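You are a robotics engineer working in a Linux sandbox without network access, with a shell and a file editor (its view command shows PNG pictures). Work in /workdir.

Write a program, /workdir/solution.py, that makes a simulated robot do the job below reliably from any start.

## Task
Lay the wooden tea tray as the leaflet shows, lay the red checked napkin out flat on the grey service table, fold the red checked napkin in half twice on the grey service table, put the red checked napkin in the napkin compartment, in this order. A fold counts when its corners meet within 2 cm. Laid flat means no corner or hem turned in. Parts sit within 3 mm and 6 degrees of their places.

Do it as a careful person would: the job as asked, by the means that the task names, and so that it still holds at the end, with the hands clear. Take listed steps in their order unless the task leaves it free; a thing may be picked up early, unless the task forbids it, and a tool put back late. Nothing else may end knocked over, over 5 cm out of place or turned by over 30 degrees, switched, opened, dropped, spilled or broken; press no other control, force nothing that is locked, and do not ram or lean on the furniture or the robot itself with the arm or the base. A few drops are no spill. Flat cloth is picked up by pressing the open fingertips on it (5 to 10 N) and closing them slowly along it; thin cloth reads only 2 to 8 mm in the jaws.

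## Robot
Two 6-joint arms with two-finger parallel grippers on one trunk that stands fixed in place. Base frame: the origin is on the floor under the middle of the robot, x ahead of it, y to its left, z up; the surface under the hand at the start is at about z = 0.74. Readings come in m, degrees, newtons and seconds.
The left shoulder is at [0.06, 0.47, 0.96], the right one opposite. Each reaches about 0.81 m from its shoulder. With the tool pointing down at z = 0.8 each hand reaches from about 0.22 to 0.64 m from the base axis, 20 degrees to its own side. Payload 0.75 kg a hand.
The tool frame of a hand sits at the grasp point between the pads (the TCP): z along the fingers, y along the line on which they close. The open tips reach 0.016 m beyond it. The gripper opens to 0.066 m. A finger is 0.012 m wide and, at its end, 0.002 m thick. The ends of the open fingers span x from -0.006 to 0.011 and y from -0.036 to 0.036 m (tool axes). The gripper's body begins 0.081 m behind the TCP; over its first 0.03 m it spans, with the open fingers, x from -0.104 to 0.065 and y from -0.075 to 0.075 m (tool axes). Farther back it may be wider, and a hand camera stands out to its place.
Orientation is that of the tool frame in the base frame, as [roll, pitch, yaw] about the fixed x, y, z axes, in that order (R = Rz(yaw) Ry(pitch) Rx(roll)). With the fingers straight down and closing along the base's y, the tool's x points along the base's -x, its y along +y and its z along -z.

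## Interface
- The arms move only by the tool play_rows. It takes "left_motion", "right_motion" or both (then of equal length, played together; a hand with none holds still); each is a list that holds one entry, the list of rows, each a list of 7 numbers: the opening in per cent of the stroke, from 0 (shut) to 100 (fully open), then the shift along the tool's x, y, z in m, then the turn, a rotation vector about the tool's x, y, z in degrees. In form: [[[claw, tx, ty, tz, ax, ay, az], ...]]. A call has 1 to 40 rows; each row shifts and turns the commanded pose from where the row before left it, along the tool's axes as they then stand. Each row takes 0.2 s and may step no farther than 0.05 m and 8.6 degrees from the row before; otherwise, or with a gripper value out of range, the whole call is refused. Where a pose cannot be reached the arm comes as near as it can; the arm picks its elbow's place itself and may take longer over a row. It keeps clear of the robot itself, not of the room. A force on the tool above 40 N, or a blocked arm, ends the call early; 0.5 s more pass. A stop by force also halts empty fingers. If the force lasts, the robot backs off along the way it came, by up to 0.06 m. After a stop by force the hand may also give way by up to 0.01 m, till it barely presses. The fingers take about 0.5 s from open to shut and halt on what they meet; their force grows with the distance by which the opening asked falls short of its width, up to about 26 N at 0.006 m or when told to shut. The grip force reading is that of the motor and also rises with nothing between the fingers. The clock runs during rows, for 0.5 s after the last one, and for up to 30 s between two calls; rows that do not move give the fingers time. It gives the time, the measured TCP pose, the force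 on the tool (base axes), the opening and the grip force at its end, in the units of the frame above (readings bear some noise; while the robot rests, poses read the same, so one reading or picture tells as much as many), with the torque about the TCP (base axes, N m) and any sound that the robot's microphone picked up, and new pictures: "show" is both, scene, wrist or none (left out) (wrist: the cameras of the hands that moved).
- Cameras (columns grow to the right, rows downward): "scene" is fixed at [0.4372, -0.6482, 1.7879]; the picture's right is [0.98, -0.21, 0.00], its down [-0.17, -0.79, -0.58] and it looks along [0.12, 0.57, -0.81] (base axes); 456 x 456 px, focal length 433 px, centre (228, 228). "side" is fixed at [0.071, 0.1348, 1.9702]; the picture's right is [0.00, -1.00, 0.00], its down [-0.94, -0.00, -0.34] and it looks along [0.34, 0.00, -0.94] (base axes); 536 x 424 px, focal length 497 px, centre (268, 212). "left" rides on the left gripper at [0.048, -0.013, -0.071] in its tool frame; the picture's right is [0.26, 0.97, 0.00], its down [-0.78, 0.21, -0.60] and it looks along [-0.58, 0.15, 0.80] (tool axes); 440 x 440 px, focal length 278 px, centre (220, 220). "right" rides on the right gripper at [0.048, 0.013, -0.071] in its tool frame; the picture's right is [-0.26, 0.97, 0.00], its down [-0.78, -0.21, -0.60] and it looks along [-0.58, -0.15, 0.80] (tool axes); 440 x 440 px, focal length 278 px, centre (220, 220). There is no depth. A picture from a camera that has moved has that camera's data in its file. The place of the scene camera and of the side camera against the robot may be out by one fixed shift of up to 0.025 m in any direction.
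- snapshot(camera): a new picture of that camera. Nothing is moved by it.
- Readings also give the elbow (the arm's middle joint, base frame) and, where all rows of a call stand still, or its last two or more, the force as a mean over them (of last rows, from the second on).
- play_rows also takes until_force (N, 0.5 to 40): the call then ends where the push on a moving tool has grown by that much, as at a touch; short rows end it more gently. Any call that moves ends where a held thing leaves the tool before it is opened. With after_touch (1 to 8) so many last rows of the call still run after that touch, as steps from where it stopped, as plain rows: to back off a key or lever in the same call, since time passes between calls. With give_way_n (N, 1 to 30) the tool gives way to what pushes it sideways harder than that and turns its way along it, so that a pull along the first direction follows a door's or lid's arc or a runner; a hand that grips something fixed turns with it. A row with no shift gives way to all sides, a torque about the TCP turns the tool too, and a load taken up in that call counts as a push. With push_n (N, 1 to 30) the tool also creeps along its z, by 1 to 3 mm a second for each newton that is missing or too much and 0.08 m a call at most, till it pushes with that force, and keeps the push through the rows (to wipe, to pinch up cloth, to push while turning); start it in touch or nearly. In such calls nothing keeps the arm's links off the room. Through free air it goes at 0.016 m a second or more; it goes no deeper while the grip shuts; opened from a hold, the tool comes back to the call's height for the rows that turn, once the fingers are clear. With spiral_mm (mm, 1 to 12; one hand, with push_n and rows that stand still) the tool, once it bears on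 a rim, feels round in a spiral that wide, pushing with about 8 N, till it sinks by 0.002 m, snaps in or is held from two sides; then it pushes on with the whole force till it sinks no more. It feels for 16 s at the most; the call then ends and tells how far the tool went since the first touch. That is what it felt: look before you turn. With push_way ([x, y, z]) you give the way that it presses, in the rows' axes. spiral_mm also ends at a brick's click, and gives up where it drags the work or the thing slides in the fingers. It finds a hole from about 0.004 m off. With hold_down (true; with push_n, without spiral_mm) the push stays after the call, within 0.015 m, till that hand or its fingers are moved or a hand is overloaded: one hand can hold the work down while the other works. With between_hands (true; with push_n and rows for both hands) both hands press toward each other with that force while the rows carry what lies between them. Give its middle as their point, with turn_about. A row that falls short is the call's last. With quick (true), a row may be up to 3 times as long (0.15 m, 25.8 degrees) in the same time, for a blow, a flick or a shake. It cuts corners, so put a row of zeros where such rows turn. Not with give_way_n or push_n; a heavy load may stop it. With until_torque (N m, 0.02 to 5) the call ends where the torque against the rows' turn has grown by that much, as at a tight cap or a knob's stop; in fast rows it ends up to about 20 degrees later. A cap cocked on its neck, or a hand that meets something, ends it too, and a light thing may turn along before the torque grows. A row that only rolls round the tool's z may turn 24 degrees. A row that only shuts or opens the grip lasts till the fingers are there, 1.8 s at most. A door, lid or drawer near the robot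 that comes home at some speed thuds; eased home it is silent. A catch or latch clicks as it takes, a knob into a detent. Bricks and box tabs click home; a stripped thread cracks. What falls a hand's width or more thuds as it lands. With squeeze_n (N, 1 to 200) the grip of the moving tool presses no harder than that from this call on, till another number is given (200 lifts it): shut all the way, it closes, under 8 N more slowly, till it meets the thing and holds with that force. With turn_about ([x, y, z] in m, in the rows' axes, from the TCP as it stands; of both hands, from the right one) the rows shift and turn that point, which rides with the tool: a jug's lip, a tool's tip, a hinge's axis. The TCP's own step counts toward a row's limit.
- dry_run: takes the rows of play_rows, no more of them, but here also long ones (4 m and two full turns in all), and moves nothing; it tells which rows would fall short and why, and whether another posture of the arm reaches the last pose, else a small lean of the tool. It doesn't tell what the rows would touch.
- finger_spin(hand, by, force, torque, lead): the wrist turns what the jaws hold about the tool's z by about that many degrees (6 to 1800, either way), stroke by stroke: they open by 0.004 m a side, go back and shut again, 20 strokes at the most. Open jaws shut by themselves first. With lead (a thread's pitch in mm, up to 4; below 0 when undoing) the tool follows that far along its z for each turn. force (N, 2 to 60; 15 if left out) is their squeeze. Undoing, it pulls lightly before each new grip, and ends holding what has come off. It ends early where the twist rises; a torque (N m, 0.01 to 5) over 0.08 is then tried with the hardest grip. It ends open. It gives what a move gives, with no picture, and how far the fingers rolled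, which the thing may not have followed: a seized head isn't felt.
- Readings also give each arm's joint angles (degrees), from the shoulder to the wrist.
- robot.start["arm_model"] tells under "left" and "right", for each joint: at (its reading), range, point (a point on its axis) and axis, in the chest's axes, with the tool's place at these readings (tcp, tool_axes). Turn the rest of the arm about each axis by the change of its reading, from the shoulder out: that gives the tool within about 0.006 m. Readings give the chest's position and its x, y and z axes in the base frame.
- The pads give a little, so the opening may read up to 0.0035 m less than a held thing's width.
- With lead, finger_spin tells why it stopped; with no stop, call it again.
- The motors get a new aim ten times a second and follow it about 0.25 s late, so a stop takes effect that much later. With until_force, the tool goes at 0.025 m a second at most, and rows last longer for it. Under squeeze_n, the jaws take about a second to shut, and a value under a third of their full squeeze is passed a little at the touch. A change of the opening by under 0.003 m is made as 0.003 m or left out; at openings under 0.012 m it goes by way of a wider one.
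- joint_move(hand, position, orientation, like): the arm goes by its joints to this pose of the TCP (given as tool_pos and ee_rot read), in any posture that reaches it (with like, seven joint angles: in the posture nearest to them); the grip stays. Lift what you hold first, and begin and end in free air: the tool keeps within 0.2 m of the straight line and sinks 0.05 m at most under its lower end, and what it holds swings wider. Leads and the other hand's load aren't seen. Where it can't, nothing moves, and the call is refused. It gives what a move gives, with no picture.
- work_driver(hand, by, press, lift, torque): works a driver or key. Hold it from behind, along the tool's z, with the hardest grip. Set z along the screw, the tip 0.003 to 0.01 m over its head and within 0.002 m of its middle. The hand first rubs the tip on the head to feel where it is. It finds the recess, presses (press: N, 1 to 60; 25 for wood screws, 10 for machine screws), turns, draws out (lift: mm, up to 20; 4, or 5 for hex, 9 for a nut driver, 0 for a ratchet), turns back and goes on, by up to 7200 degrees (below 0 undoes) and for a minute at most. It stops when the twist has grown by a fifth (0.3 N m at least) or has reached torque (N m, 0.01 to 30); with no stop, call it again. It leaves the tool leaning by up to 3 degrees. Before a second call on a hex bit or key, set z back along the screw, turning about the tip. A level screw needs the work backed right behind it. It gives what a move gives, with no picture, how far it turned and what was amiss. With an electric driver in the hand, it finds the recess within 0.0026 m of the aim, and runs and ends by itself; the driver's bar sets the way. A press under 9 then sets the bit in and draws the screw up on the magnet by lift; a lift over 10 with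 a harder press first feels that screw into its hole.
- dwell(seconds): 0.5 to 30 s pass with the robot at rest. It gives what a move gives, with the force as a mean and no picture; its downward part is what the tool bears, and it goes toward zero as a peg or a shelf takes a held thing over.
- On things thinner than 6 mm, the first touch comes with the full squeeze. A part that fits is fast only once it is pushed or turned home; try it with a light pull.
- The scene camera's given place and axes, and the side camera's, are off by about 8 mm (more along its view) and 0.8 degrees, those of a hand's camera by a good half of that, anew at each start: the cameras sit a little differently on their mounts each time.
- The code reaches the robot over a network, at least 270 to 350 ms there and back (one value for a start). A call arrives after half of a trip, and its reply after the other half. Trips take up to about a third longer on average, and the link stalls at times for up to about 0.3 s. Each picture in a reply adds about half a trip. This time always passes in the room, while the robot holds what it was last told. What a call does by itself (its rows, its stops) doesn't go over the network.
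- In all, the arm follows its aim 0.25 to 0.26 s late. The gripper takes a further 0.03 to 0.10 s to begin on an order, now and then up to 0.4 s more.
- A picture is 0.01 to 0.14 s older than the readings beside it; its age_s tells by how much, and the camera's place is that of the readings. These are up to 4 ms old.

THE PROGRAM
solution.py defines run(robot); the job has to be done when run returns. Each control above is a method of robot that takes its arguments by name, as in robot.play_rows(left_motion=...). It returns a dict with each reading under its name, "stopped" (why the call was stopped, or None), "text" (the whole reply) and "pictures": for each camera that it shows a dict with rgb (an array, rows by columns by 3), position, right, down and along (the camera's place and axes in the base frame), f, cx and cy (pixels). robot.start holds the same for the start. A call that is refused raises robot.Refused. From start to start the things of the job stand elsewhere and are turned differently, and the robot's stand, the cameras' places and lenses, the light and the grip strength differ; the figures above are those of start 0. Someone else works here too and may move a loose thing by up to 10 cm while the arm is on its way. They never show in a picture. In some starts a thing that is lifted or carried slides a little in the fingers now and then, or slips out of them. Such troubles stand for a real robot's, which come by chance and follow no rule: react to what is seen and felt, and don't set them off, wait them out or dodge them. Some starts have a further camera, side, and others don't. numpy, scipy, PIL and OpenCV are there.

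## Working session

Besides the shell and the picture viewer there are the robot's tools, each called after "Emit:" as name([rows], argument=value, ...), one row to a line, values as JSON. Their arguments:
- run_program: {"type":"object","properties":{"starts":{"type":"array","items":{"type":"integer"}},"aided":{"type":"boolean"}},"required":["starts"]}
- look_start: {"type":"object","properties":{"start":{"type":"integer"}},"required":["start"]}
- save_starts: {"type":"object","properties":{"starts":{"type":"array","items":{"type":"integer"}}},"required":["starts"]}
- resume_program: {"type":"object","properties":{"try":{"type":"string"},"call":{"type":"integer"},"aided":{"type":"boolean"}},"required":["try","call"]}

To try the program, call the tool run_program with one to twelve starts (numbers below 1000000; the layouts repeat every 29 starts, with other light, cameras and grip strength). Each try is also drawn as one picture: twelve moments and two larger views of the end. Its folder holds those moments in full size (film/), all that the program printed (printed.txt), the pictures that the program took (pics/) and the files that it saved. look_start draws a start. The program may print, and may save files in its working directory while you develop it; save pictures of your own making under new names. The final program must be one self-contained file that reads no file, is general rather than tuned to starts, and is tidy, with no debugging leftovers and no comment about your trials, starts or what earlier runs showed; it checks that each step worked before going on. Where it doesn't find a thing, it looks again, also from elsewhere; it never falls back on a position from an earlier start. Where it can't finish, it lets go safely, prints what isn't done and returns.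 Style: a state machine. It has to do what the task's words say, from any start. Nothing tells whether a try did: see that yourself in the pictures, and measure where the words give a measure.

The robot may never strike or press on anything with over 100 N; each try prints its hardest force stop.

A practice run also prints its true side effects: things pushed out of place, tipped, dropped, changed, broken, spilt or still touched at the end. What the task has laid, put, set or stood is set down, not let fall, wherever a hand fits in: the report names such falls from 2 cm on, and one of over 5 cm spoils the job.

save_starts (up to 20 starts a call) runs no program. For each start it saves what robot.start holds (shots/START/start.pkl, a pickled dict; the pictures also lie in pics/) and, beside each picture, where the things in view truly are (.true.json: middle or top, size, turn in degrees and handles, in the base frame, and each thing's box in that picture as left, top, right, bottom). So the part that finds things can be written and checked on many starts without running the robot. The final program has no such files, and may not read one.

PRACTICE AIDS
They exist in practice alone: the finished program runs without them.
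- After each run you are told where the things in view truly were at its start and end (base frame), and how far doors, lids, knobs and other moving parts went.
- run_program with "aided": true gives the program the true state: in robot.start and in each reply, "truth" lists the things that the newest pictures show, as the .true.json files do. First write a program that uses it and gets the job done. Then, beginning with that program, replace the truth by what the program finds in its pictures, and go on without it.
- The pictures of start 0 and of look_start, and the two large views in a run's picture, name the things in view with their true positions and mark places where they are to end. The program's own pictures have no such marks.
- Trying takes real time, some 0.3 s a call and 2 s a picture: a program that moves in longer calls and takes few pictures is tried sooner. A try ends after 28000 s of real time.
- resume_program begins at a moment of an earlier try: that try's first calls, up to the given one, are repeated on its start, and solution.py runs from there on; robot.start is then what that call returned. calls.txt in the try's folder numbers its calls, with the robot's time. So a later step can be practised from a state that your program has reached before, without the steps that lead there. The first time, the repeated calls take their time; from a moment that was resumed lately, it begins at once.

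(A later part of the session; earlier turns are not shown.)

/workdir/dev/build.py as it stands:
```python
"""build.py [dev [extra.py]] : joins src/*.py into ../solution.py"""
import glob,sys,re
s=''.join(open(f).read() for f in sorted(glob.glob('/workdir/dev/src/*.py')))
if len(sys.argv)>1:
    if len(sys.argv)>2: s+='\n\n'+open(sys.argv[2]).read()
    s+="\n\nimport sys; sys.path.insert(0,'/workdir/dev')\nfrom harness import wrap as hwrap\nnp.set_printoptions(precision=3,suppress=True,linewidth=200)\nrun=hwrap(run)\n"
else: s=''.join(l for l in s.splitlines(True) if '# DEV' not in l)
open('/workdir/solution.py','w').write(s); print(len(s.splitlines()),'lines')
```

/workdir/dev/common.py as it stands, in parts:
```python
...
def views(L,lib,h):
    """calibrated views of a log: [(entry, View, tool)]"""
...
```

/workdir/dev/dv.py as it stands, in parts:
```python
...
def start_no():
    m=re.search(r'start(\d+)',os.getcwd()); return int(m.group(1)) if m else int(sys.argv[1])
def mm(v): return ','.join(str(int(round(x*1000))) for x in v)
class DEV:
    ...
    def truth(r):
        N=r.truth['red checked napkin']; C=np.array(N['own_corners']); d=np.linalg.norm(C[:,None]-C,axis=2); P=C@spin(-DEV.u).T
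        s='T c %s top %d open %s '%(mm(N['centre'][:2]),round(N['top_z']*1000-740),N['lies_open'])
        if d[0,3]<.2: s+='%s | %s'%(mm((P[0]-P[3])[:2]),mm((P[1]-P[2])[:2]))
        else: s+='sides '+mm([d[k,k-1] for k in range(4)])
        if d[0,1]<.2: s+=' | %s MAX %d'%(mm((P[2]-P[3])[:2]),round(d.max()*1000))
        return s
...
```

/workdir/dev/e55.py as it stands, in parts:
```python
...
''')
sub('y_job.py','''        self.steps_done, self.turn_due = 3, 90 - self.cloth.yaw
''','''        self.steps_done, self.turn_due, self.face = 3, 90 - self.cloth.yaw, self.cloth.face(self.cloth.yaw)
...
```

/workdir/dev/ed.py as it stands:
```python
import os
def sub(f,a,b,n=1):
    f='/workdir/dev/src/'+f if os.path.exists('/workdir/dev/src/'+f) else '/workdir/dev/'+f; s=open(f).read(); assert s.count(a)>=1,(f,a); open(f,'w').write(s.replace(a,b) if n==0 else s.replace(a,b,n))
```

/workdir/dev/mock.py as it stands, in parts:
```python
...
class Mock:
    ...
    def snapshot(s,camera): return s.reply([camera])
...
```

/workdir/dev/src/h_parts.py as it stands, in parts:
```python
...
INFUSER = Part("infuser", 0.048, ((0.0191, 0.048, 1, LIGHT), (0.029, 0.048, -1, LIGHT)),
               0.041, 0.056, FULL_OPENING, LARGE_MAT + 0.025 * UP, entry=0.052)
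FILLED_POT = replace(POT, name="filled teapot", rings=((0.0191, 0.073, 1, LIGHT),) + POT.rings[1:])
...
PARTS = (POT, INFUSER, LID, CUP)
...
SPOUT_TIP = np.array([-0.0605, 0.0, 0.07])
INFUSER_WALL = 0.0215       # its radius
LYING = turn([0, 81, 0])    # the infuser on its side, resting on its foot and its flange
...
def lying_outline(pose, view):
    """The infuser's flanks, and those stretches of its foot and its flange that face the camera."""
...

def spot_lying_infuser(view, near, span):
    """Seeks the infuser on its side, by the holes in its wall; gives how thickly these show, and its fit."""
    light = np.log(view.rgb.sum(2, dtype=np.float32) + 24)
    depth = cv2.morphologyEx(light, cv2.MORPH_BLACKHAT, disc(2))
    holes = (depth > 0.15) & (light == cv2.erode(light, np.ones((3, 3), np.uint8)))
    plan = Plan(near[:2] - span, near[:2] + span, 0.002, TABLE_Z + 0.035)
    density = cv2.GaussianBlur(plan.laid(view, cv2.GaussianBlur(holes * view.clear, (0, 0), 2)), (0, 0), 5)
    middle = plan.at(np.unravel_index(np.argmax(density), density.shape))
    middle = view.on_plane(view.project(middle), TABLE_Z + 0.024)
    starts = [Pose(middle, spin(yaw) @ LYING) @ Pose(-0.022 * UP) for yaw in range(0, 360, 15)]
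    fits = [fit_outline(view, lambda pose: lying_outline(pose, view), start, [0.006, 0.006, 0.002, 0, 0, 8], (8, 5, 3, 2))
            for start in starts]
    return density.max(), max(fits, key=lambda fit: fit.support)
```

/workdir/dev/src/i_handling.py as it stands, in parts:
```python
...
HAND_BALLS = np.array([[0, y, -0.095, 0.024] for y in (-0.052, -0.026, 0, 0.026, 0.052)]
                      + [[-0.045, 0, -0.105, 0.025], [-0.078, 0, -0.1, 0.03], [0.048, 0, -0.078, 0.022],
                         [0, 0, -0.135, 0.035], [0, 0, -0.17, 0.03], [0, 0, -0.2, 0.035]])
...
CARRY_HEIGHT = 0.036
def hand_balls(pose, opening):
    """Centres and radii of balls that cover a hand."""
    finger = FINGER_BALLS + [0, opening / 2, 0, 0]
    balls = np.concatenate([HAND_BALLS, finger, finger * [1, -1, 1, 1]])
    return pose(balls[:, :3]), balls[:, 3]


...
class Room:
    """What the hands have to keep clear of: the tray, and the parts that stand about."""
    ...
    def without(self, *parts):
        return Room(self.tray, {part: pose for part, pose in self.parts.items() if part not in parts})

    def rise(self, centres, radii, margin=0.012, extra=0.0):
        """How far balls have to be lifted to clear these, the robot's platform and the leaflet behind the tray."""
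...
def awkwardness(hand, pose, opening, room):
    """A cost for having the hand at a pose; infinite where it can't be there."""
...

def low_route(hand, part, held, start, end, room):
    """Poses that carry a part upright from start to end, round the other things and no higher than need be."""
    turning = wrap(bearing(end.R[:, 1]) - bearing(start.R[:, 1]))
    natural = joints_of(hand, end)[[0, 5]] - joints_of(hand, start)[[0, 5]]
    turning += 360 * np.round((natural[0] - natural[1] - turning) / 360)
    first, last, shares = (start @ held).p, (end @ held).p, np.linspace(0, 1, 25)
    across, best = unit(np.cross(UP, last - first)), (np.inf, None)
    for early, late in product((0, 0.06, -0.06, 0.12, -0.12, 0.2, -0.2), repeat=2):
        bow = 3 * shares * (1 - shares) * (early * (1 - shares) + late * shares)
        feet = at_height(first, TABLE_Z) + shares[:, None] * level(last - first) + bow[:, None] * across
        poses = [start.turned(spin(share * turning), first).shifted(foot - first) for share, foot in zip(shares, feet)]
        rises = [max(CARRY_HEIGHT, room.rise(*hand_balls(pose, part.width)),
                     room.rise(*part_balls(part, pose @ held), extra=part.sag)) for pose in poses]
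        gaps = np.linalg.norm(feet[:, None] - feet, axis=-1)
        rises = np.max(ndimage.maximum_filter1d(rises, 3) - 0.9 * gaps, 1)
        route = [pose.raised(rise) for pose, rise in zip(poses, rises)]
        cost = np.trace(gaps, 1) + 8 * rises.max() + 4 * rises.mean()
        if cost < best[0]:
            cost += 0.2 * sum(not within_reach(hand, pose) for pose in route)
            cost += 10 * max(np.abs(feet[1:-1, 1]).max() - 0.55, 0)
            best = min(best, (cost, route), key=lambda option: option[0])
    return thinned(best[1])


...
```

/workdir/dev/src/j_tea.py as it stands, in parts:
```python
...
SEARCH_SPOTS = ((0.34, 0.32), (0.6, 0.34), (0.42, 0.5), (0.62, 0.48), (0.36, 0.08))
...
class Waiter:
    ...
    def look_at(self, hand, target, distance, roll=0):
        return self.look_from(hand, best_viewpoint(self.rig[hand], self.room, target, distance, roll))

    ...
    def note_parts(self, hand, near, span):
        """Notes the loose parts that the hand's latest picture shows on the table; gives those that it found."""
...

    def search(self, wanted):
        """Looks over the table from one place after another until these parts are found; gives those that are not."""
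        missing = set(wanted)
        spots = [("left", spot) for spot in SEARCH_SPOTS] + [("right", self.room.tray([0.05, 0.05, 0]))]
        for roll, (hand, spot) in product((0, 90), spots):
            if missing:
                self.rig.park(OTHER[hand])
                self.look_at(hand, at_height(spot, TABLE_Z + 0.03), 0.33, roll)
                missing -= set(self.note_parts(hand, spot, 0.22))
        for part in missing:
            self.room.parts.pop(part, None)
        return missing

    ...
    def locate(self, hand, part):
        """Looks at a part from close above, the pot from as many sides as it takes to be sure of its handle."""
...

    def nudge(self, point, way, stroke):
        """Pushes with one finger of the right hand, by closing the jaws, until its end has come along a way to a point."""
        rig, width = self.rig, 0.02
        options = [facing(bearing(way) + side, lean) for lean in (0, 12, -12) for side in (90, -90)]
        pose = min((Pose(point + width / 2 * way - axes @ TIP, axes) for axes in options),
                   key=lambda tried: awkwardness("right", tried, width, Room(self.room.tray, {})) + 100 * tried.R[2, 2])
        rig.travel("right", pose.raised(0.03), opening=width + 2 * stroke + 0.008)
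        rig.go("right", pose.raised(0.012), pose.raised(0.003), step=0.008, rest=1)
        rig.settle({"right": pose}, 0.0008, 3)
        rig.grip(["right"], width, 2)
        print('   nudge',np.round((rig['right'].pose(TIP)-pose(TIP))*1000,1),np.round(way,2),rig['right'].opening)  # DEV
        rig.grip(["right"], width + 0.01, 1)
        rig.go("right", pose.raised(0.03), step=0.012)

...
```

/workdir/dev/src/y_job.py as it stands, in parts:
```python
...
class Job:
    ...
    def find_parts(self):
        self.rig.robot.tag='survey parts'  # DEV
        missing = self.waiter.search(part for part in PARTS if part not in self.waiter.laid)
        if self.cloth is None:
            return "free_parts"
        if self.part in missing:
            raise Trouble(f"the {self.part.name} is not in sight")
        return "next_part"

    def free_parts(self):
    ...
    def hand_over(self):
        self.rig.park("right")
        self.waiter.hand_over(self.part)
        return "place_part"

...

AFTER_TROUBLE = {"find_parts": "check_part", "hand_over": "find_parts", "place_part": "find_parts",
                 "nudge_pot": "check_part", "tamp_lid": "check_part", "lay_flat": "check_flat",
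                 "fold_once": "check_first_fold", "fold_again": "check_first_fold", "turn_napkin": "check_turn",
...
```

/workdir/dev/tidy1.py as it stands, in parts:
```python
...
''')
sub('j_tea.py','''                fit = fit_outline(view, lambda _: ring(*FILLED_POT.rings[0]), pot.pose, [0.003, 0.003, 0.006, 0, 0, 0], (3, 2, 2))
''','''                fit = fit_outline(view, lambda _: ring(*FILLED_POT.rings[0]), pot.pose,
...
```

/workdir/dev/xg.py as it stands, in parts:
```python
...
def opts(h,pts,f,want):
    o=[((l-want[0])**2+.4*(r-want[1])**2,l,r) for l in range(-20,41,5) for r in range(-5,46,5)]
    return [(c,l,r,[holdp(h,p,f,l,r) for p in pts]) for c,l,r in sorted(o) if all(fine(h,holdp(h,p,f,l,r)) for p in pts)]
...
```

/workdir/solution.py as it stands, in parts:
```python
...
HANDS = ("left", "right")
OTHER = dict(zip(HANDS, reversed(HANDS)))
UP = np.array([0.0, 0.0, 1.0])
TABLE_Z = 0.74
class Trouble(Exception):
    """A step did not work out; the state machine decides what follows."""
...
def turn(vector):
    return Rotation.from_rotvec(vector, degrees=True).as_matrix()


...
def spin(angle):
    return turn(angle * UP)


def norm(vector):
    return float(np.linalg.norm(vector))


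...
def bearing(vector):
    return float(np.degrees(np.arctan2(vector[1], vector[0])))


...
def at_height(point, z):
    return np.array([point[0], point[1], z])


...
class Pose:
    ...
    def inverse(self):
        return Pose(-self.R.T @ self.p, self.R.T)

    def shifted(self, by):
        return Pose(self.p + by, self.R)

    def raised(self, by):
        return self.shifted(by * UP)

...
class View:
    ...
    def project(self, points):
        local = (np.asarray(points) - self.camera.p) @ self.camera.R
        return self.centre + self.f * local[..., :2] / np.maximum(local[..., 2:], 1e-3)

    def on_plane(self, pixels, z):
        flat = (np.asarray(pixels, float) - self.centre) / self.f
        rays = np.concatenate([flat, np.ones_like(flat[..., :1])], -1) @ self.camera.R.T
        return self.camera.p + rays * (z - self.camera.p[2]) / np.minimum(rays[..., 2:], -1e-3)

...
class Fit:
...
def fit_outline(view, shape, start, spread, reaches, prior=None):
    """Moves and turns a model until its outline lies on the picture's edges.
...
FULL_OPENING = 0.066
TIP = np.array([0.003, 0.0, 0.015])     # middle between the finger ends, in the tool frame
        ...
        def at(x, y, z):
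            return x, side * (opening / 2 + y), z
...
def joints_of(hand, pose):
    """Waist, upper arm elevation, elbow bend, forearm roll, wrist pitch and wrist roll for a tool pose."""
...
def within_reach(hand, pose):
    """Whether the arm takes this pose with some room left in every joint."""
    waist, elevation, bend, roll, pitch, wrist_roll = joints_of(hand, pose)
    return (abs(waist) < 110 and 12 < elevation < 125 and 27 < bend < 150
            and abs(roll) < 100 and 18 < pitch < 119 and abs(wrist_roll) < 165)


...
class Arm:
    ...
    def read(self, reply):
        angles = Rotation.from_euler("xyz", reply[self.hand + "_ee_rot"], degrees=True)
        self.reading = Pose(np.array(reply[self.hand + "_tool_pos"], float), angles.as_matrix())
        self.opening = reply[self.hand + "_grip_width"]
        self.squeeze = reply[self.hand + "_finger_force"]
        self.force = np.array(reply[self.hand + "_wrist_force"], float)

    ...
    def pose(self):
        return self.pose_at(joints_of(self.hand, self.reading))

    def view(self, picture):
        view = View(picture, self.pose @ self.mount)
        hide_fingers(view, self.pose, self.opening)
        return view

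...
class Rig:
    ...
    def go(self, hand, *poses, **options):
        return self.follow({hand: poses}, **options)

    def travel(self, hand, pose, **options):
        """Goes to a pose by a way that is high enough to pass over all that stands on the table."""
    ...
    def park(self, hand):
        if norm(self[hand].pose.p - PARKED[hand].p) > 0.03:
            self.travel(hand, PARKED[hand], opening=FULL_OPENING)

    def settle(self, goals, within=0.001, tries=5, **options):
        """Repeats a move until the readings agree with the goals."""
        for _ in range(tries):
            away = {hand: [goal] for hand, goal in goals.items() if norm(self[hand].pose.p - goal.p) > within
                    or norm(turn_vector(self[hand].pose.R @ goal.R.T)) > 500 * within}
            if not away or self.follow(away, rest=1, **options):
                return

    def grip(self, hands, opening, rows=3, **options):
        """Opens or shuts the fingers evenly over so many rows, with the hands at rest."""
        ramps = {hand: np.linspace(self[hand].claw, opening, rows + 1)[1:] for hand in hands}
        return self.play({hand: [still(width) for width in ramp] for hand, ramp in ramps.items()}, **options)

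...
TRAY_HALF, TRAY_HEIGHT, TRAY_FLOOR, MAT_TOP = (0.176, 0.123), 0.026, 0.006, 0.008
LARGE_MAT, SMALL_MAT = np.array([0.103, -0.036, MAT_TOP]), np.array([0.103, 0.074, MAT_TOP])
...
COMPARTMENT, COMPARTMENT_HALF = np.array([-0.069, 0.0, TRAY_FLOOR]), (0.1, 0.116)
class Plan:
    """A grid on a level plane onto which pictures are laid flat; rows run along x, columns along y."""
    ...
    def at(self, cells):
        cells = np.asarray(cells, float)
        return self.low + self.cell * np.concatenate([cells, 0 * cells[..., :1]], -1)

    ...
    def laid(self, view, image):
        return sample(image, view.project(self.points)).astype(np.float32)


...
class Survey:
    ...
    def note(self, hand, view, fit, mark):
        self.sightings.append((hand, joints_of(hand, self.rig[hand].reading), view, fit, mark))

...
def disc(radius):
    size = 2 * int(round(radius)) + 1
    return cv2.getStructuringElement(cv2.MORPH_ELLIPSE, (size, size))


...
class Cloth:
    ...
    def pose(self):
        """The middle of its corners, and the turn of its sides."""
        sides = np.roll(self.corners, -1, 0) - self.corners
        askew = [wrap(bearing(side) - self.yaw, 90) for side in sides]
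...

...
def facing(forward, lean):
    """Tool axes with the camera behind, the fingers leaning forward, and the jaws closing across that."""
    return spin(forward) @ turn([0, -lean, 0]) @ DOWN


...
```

```bash
cd /workdir/dev; cat dv.py; cat harness.py; cat n1.py; grep -n "def disc" -A3 src/*.py
```

```text
import os,re,glob,pickle,sys
MOCK=os.getcwd()=='/tmp/mock'
def start_no():
    m=re.search(r'start(\d+)',os.getcwd()); return int(m.group(1)) if m else int(sys.argv[1])
def mm(v): return ','.join(str(int(round(x*1000))) for x in v)
class DEV:
    redone=0; want_redo=0; u=0
    napkin_only=False; verbose=True
    @staticmethod
    def begin(job):
        if not DEV.napkin_only: return 'find_tray'
        r=job.rig.robot; tray=stored_calibration(job.rig); S=Survey(job.rig); S.marks=[tray]; job.waiter=Waiter(S); job.folder=Folder(job.rig,job.waiter.room)
        for part,n in zip(PARTS,('small steel teapot','tea infuser','teapot lid','clay cup')):
            if n in r.truth: job.waiter.room.parts[part]=Pose(at_height(r.truth[n]['centre'],TABLE_Z))
        job.waiter.laid=[POT,INFUSER,FILLED_POT,LID,CUP]
        job.rig.follow({h:[HOME[h]] for h in HANDS},opening=FULL_OPENING,step=.045)
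        return 'check_flat'
    @staticmethod
    def enter(job,state):
        r=job.rig.robot; r.tag=state
        if state=='check_second_fold': DEV.u=90
        if state=='take_napkin': DEV.u=180
        if DEV.verbose: print('STATE',state,'t %.0f'%r.last['time'],'n',r.n)
        return state
    @staticmethod
    def seen(f,cloth,n):
        r=f.rig.robot; N=r.truth.get('red checked napkin')
        s='  saw%d c %s yaw %.0f size %s sides %s area %.3f hid %.2f'%(n,mm(cloth.centre[:2]),cloth.yaw,mm(cloth.size),mm(cloth.sides),cloth.area/NAPKIN_SIDE**2,cloth.hidden.mean())
        if N: s+=' | '+DEV.truth(r)
        print(s)
    @staticmethod
    def truth(r):
        N=r.truth['red checked napkin']; C=np.array(N['own_corners']); d=np.linalg.norm(C[:,None]-C,axis=2); P=C@spin(-DEV.u).T
        s='T c %s top %d open %s '%(mm(N['centre'][:2]),round(N['top_z']*1000-740),N['lies_open'])
        if d[0,3]<.2: s+='%s | %s'%(mm((P[0]-P[3])[:2]),mm((P[1]-P[2])[:2]))
        else: s+='sides '+mm([d[k,k-1] for k in range(4)])
        if d[0,1]<.2: s+=' | %s MAX %d'%(mm((P[2]-P[3])[:2]),round(d.max()*1000))
        return s
    @staticmethod
    def say(f,tag):
        r=f.rig.robot; r.tag=tag; r.snapshot(camera='scene')
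        if r.truth: print('  ',tag,DEV.truth(r))
    @staticmethod
    def shut(f,span):
        if span.length<.2: t=f.rig.robot.tag; f.rig.robot.tag='shut2'; f.rig.robot.snapshot(camera='left'); f.rig.robot.tag=t
    @staticmethod
    def lifted(f,span):
        if span.length<.2: t=f.rig.robot.tag; f.rig.robot.tag='lift2'; f.rig.robot.snapshot(camera='right'); f.rig.robot.tag=t
    deeper=(); trace=False
    @staticmethod
    def provoke(span,far,first):
        return span.through(span.end('left'),span.end('right')+.009*far) if first and start_no() in DEV.deeper else span
    @staticmethod
    def redo(span):
        if span.length<.2 and DEV.redone<DEV.want_redo: DEV.redone+=1; return True
def stored_calibration(rig):
    for f in sorted(glob.glob(f'/workdir/runs/*_start{start_no()}/log.pkl'))[::-1]:
        try: n=[e['notes'] for e in pickle.load(open(f,'rb')) if isinstance(e,dict) and 'cal' in e.get('notes',{})][-1]
        except Exception: continue
        n2=[e['notes'] for e in pickle.load(open(f,'rb')) if isinstance(e,dict) and 'cal2' in e.get('notes',{})]
        for h in HANDS: a=rig[h]; a.offsets,a.shift,p,R=n['cal'][h]; a.mount=Pose(p,R)
        if n2: n={'cal':n2[-1]['cal2'],'tray':n2[-1]['tray2']}
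        for h in HANDS: a=rig[h]; a.offsets,a.shift,p,R=n['cal'][h]; a.mount=Pose(p,R)
        rig.robot.note(cal=n['cal'],tray=n['tray'],cal2=n['cal'],tray2=n['tray']); return Pose(*n['tray'])
    raise Trouble('no calibration')
def _pic(f,tag,cam):
    if not DEV.napkin_only: return
    r=f.rig.robot; t=r.tag; r.tag=tag; r.snapshot(camera=cam); r.tag=t
DEV.pic=staticmethod(_pic)
"""Development only: records every reply of the robot."""
import pickle, time, sys, traceback, numpy as np, cv2
class Rec:
    def __init__(s,robot):
        s._r=robot; s.truth={}; s.fresh={}; s.start=robot.start; s.Refused=robot.Refused; s.log=[]; s.tag='start'; s.n=0; s.last=robot.start
        s._add('start',{},robot.start,0)
    def _add(s,name,kw,r,dt):
        e={k:v for k,v in r.items() if k!='pictures'}
        e['pictures']={c:dict({k:v for k,v in p.items() if k!='rgb'},png=cv2.imencode('.png',p['rgb'],[cv2.IMWRITE_PNG_COMPRESSION,1])[1]) for c,p in r.get('pictures',{}).items()}
        e.update(call=name,kw=kw,tag=s.tag,real=dt,n=s.n)
        if name=='snapshot':
            for k,v in s.last.items():
                if k not in e: e[k]=v
        else: s.last={k:v for k,v in r.items() if k not in('pictures','truth')}
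        if 'truth' in r: s.truth={**s.truth,**{t['name']:t for t in r['truth']}}; s.fresh={t['name']:t for t in r['truth']}
        s.log.append(e)
    def note(s,**kw): s.log[-1].setdefault('notes',{}).update(kw)
    def __getattr__(s,name):
        f=getattr(s._r,name)
        def g(**kw):
            t=time.time(); r=f(**kw); s.n+=1; s._add(name,kw,r,time.time()-t); return r
        return g
    def save(s): pickle.dump(s.log,open('log.pkl','wb'))
def wrap(fn):
    def run(robot):
        r=Rec(robot); out=sys.stdout; f=open('out.txt','w'); sys.stdout=f; t=time.time()
        try: fn(r)
        except Exception: traceback.print_exc(file=f); traceback.print_exc(file=out)
        finally:
            sys.stdout=out; f.close(); r.save()
            L=open('out.txt').read().strip().split('\n'); print(L[-1][:200],'| real %.0f'%(time.time()-t))
    return run
exec(open('/workdir/dev/dv.py').read())
DEV.napkin_only=True; DEV.verbose=False
DEV.trace=True
src/f_napkin.py:9:def disc(radius):
src/f_napkin.py-10-    size = 2 * int(round(radius)) + 1
src/f_napkin.py-11-    return cv2.getStructuringElement(cv2.MORPH_ELLIPSE, (size, size))
src/f_napkin.py-12-
```

```bash
cd /workdir/dev; cp -r src old/src_054b; cat > edit55.py <<'EOF'
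from ed import sub
sub('h_parts.py','''INFUSER_WALL = 0.0215       # its radius''','''INFUSER_WALL = 0.0228       # its radius''')
sub('h_parts.py','''0.041, 0.056, FULL_OPENING, LARGE_MAT + 0.025 * UP, entry=0.052)''','''0.041, 0.056, FULL_OPENING, LARGE_MAT + 0.025 * UP, entry=0.052, sag=0.008)''')
sub('i_handling.py','''rises = [max(CARRY_HEIGHT, room.rise(''','''rises = [max(min(part.sag + 0.016, CARRY_HEIGHT), room.rise(''')
sub('i_handling.py','''def low_route(''','''def plan_righting(lying, room):
    """The hand, and its poses, for taking the lying infuser by its flange and for standing it up on the spot."""
    def cost(hand, pose):
        centres, radii = hand_balls(pose, FULL_OPENING)
        too_low = np.min((centres[:, 2] - radii)[:len(HAND_BALLS)]) < TABLE_Z + 0.015
        return np.inf if too_low or not within_reach(hand, pose.raised(0.05)) else awkwardness(hand, pose, FULL_OPENING, room)

    options, foot = [], lying.p - 0.02 * UP
    for hand, lean, flip in product(HANDS, range(10, 71, 10), (0, 180)):
        axes = facing(bearing(-lying.R[:, 2]), lean) @ spin(flip)
        take = Pose(lying([0, 0, 0.047]) - axes @ (TIP - 0.009 * UP), axes)
        taking = cost(hand, take)
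        puts = [Pose(foot, spin(yaw)) @ lying.inverse() @ take for yaw in range(0, 360, 20)]
        options += [(taking + cost(hand, put) + abs(joints_of(hand, put)[5] - joints_of(hand, take)[5]) / 90, hand, take, put)
                    for put in puts]
    return min(options, key=lambda option: option[0])


def low_route(''')
sub('j_tea.py','''    def search(self, wanted):
        """Looks over the table from one place after another until these parts are found; gives those that are not."""
        missing = set(wanted)
        spots = [("left", spot) for spot in SEARCH_SPOTS] + [("right", self.room.tray([0.05, 0.05, 0]))]
        for roll, (hand, spot) in product((0, 90), spots):
            if missing:
                self.rig.park(OTHER[hand])
                self.look_at(hand, at_height(spot, TABLE_Z + 0.03), 0.33, roll)
                missing -= set(self.note_parts(hand, spot, 0.22))
        for part in missing:
''','''    def overviews(self):
        """Looks over the table from one place after another; gives each time the hand that looked, and where."""
        spots = [("left", spot) for spot in SEARCH_SPOTS] + [("right", self.room.tray([0.05, 0.05, 0]))]
        for roll, (hand, spot) in product((0, 90), spots):
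            self.rig.park(OTHER[hand])
            self.look_at(hand, at_height(spot, TABLE_Z + 0.03), 0.33, roll)
            yield hand, at_height(spot, TABLE_Z)

    def search(self, wanted):
        """Looks until these parts are found; gives those that are not."""
        missing = set(wanted)
        for hand, spot in self.overviews():
            missing -= set(self.note_parts(hand, spot, 0.22))
            if not missing:
                break
        for part in missing:
''')
sub('j_tea.py','''    def nudge(self, point''','''    def find_lying_infuser(self):
        for hand, spot in self.overviews():
            for span in (0.22, 0.05, 0.03):
                fit = spot_lying_infuser(self.rig.views[hand], spot, span, self.room.tray)
                DEV.lying(self,hand,fit,span)  # DEV
                if fit is None:
                    break
                spot = fit.pose([0, 0, 0.024])
                if span < 0.1 and fit.support > 0.55:
                    return fit.pose
                self.look_at(hand, spot, 0.19, 0 if span > 0.1 else 70)
        raise Trouble("the infuser is not in sight")

    def right_infuser(self):
        """Takes the infuser where it has fallen over, and stands it up."""
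        rig = self.rig
        cost, hand, take, put = plan_righting(self.find_lying_infuser(), self.room.without(INFUSER))
        print('   right',hand,'%.1f'%cost,np.round(take.R[:,2],2),np.round(put.R[:,2],2))  # DEV
        if cost > 25:
            raise Trouble("the hands can't get at the infuser")
        rig.park(OTHER[hand])
        rig.travel(hand, take.raised(0.05), opening=FULL_OPENING, rest=1)
        rig.settle({hand: take.raised(0.04)}, 0.0015, 2)
        rig.go(hand, take, step=0.008, rest=1)
        rig.settle({hand: take}, 0.0015, 1)
        rig.grip([hand], 0.0, 2)
        DEV.stand(self,'gripped',hand)  # DEV
        if abs(rig[hand].opening - INFUSER.width) > 0.005:
            raise Trouble("the fingers haven't got the infuser's flange")
        rig.go(hand, take.raised(0.05), put.raised(0.05), put.raised(0.015), step=0.012, rest=1)
        DEV.stand(self,'turned',hand)  # DEV
        rig.go(hand, put, step=0.006, rest=1)
        rig.grip([hand], FULL_OPENING, 2)
        rig.go(hand, put.shifted(0.02 * UP - 0.015 * put.R[:, 2]), put.raised(0.05), step=0.012)
        DEV.stand(self,'stood',hand)  # DEV

    def nudge(self, point''')
s=open('src/h_parts.py').read()
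s=s[:s.index('def spot_lying_infuser')]+'''def spot_lying_infuser(view, near, span, tray):
    """Seeks the infuser on its side round a point, by the holes in its wall; gives its fit, or None."""
    light = np.log(view.rgb.sum(2, dtype=np.float32) + 120)
    depth = cv2.morphologyEx(light, cv2.MORPH_BLACKHAT, disc(2))
    holes = (depth > 0.12) & (light == cv2.erode(light, np.ones((3, 3), np.uint8)))
    plan = Plan(near[:2] - span, near[:2] + span, 0.002, TABLE_Z + 0.035)
    density = cv2.GaussianBlur(plan.laid(view, cv2.GaussianBlur(holes * view.clear, (0, 0), 2)), (0, 0), 5)
    middle = plan.at(np.unravel_index(np.argmax(density), density.shape))
    print('   holes %.3f'%density.max(),np.round(middle[:2],3))  # DEV
    if density.max() * (view.f * 0.004 / norm(view.camera.p - middle)) ** 2 < 0.3:
        return None
    on_tray = np.all(np.abs(tray.inverse()(middle))[:2] < TRAY_HALF)
    middle = view.on_plane(view.project(middle), TABLE_Z + 0.025 + on_tray * TRAY_FLOOR)
    starts = [Pose(middle, spin(yaw) @ LYING) @ Pose(-0.022 * UP) for yaw in range(0, 360, 15)]
    return max((fit_outline(view, lambda pose: lying_outline(pose, view), start, [0.006, 0.006, 0.001, 0, 0, 8], (8, 5, 3, 2))
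                for start in starts), key=lambda fit: fit.support)
'''
open('src/h_parts.py','w').write(s)
sub('y_job.py','''        if self.part in missing:
            raise Trouble(f"the {self.part.name} is not in sight")
        return "next_part"
''','''        if self.part is INFUSER and INFUSER in missing and self.corrections["righting"] < 3:
            return "right_infuser"
        if self.part in missing:
            raise Trouble(f"the {self.part.name} is not in sight")
        return "next_part"

    def right_infuser(self):
        self.corrections["righting"] += 1
        self.waiter.right_infuser()
        return "find_parts"
''')
sub('y_job.py','''AFTER_TROUBLE = {"find_parts": "check_part", "hand_over": "find_parts", "place_part": "find_parts",
                 "nudge_pot"''','''AFTER_TROUBLE = {"find_parts": "check_part", "right_infuser": "find_parts", "hand_over": "find_parts",
                 "place_part": "find_parts", "nudge_pot"''')
EOF
python3 edit55.py
cat >> dv.py <<'EOF'
def _inf(r):
    t=r.truth.get('tea infuser'); return {k:(np.round(v,3).tolist() if not isinstance(v,(str,bool,dict)) else v) for k,v in t.items() if k not in('name','box','boxes')} if t else None
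def _lying(w,hand,fit,span):
    r=w.rig.robot; v=w.rig.views[hand]
    r.note(ly=dict(hand=hand,cam=(v.camera.p,v.camera.R),tool=(w.rig[hand].pose.p,w.rig[hand].pose.R),span=span,tray=(w.room.tray.p,w.room.tray.R),truth=r.truth.get('tea infuser')))
    if fit: print('   lying span',span,'sup %.2f'%fit.support,mm(fit.pose([0,0,.024])),'yaw %.0f'%bearing(fit.pose.R[:,2]),_inf(r))
def _stand(w,tag,hand):
    r=w.rig.robot; r.tag=tag; r.snapshot(camera='scene'); r.snapshot(camera=hand); print('  ',tag,'w %.1f'%(1000*w.rig[hand].opening),_inf(r))
DEV.lying=staticmethod(_lying); DEV.stand=staticmethod(_stand)
EOF
cat > x55.py <<'EOF'
exec(open('/workdir/dev/dv.py').read())
DEV.napkin_only=True; DEV.verbose=True
_begin=DEV.begin
def begin(job):
    _begin(job); w=job.waiter; rig=job.rig; r=rig.robot; w.laid=[]; job.cloth=1
    rng=np.random.default_rng(start_no()); variant=start_no()%3
    w.search(PARTS)
    if variant: rig.park('right'); w.hand_over(INFUSER)
    hand='right' if variant==2 else 'left'
    rig.park(OTHER[hand]); src=w.locate(hand,INFUSER); room=w.room.without(INFUSER)
    spot=w.room.tray(COMPARTMENT+[0.02,0.02,0]) if variant==2 else at_height(src.p,TABLE_Z)
    def cost(pose):
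        c,rad=hand_balls(pose,FULL_OPENING)
        return np.inf if np.min((c[:,2]-rad)[:len(HAND_BALLS)])<TABLE_Z+.015 or not within_reach(hand,pose.raised(.06)) else awkwardness(hand,pose,FULL_OPENING,room)
    for _ in range(20):
        yaw=rng.uniform(0,360); L=Pose(spot+.0235*UP,spin(yaw)@LYING); opts=[]
        for lean,flip in product(range(10,71,10),(0,180)):
            axes=facing(bearing(-L.R[:,2]),lean)@spin(flip); take=Pose(L([0,0,.047])-axes@(TIP-.009*UP),axes); c=cost(take)
            for y in range(0,360,20):
                put=Pose(at_height(src.p,TABLE_Z),spin(y))@L.inverse()@take; opts.append((c+cost(put)+abs(joints_of(hand,put)[5]-joints_of(hand,take)[5])/90,take,put))
        c,take,put=min(opts,key=lambda o:o[0]); print('provoke yaw %.0f cost %.1f'%(yaw,c))
        if c<20: break
    rig.travel(hand,put.raised(.05),opening=FULL_OPENING,rest=1); rig.settle({hand:put.raised(.025)},.0015,2); rig.go(hand,put,step=.008,rest=1); rig.grip([hand],0.0,2)
    rig.go(hand,put.raised(.06),take.raised(.06),take.raised(.015),step=.015,rest=1); rig.go(hand,take,step=.006,rest=1); rig.grip([hand],FULL_OPENING,2); rig.go(hand,take.raised(.08),step=.012)
    DEV.stand(w,'laid',hand); w.room.parts.pop(INFUSER)
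    return 'right_infuser'
def enter(job,state):
    r=job.rig.robot; r.tag=state; print('STATE',state,'t %.0f'%r.last['time'],'n',r.n)
    if state=='find_parts': print('END',_inf(r)); return 'finish'
    return state
DEV.begin=staticmethod(begin); DEV.enter=staticmethod(enter)
EOF
python3 build.py dev x55.py; python3 - <<'EOF'
import sys; sys.argv=['x','203']; sys.path.insert(0,'/workdir')
from solution import *
import time
room=Room(Pose(np.array([.438,-.255,.74])),{})
for p in ((.35,.35),(.6,.35),(.45,.5),(.38,.0),(.45,.15),(.37,-.25),(.6,.1)):
    t=time.time(); print(p,[(lambda o:'%s%.0f'%(o[1][0],o[0]))(plan_righting(Pose(np.array([*p,.762]),spin(y)@LYING),room)) for y in range(0,360,30)],'%.1f'%((time.time()-t)/12))
EOF
```

```text
2256 lines
(0.35, 0.35) ['l4', 'l4', 'l4', 'l5', 'l6', 'linf', 'linf', 'l5', 'l4', 'l4', 'l4', 'l4'] 0.2
(0.6, 0.35) ['linf', 'linf', 'linf', 'l5', 'l5', 'l6', 'l6', 'l5', 'l5', 'linf', 'linf', 'linf'] 0.2
(0.45, 0.5) ['l4', 'l6', 'l10', 'l12', 'l11', 'l7', 'linf', 'l6', 'l5', 'l4', 'l4', 'l4'] 0.2
(0.38, 0.0) ['linf', 'linf', 'l5', 'l5', 'linf', 'l5', 'l5', 'r6', 'linf', 'r5', 'r5', 'linf'] 0.2
(0.45, 0.15) ['linf', 'l5', 'l5', 'l5', 'l6', 'l6', 'l5', 'l5', 'l5', 'linf', 'linf', 'linf'] 0.2
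(0.37, -0.25) ['r10', 'r10', 'r10', 'r10', 'r10', 'r11', 'r13', 'linf', 'r17', 'r11', 'r10', 'r10'] 0.2
(0.6, 0.1) ['linf', 'linf', 'linf', 'l5', 'l5', 'l5', 'l6', 'linf', 'linf', 'linf', 'linf', 'linf'] 0.2
```

```bash
cd /workdir/dev; python3 - <<'EOF'
from ed import sub
sub('i_handling.py','''    for hand, lean, flip in product(HANDS, range(10, 71, 10), (0, 180)):
        axes = facing(bearing(-lying.R[:, 2]), lean) @ spin(flip)
        take = Pose(lying([0, 0, 0.047]) - axes @ (TIP - 0.009 * UP), axes)
        taking = cost(hand, take)
        puts = [Pose(foot, spin(yaw)) @ lying.inverse() @ take for yaw in range(0, 360, 20)]
        options += [(taking + cost(hand, put) + abs(joints_of(hand, put)[5] - joints_of(hand, take)[5]) / 90, hand, take, put)
                    for put in puts]
    return min(options, key=lambda option: option[0])
''','''    for hand, lean, roll, flip in product(HANDS, range(-10, 71, 10), (0, 20, -20), (0, 180)):
        axes = turn(roll * lying.R[:, 2]) @ facing(bearing(-lying.R[:, 2]), lean) @ spin(flip)
        take = Pose(lying([0, 0, 0.047]) - axes @ (TIP - 0.009 * UP), axes)
        taking = cost(hand, take) + abs(roll) / 10
        for put in (Pose(foot, spin(yaw)) @ lying.inverse() @ take for yaw in range(0, 360, 20) if taking < 25):
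            options.append((taking + cost(hand, put) + norm(joints_of(hand, put) - joints_of(hand, take)) / 90, hand, take, put))
    return min(options, key=lambda option: option[0], default=(np.inf, None, None, None))
''')
EOF
python3 build.py dev x55.py; python3 - <<'EOF'
import sys; sys.argv=['x','203']; sys.path.insert(0,'/workdir')
from solution import *
import time
room=Room(Pose(np.array([.438,-.255,.74])),{})
for p in ((.35,.35),(.6,.35),(.45,.5),(.38,.0),(.45,.15),(.37,-.25),(.6,.1)):
    t=time.time(); print(p,[(lambda o:'%s%.0f'%(str(o[1])[0],o[0]))(plan_righting(Pose(np.array([*p,.762]),spin(y)@LYING),room)) for y in range(0,360,30)],'%.1f'%((time.time()-t)/12))
EOF
```

```text
2255 lines
(0.35, 0.35) ['l5', 'l4', 'l4', 'l5', 'l7', 'l10', 'l8', 'l6', 'l5', 'l4', 'l4', 'l4'] 0.2
(0.6, 0.35) ['linf', 'linf', 'l8', 'l6', 'l6', 'l7', 'l7', 'l6', 'l6', 'l8', 'linf', 'linf'] 0.1
(0.45, 0.5) ['l4', 'l5', 'l9', 'l13', 'l11', 'l8', 'l10', 'l7', 'l5', 'l5', 'l4', 'l4'] 0.2
(0.38, 0.0) ['linf', 'l8', 'l6', 'l6', 'l9', 'l6', 'l6', 'r6', 'r9', 'r6', 'r6', 'r8'] 0.2
(0.45, 0.15) ['l9', 'l6', 'l6', 'l6', 'l7', 'l7', 'l6', 'l6', 'l6', 'l8', 'linf', 'linf'] 0.1
(0.37, -0.25) ['r10', 'r10', 'r10', 'r10', 'r10', 'r11', 'r13', 'r23', 'r18', 'r12', 'r11', 'r10'] 0.2
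(0.6, 0.1) ['Ninf', 'Ninf', 'linf', 'l6', 'l6', 'l5', 'l6', 'l7', 'linf', 'Ninf', 'Ninf', 'Ninf'] 0.1
```

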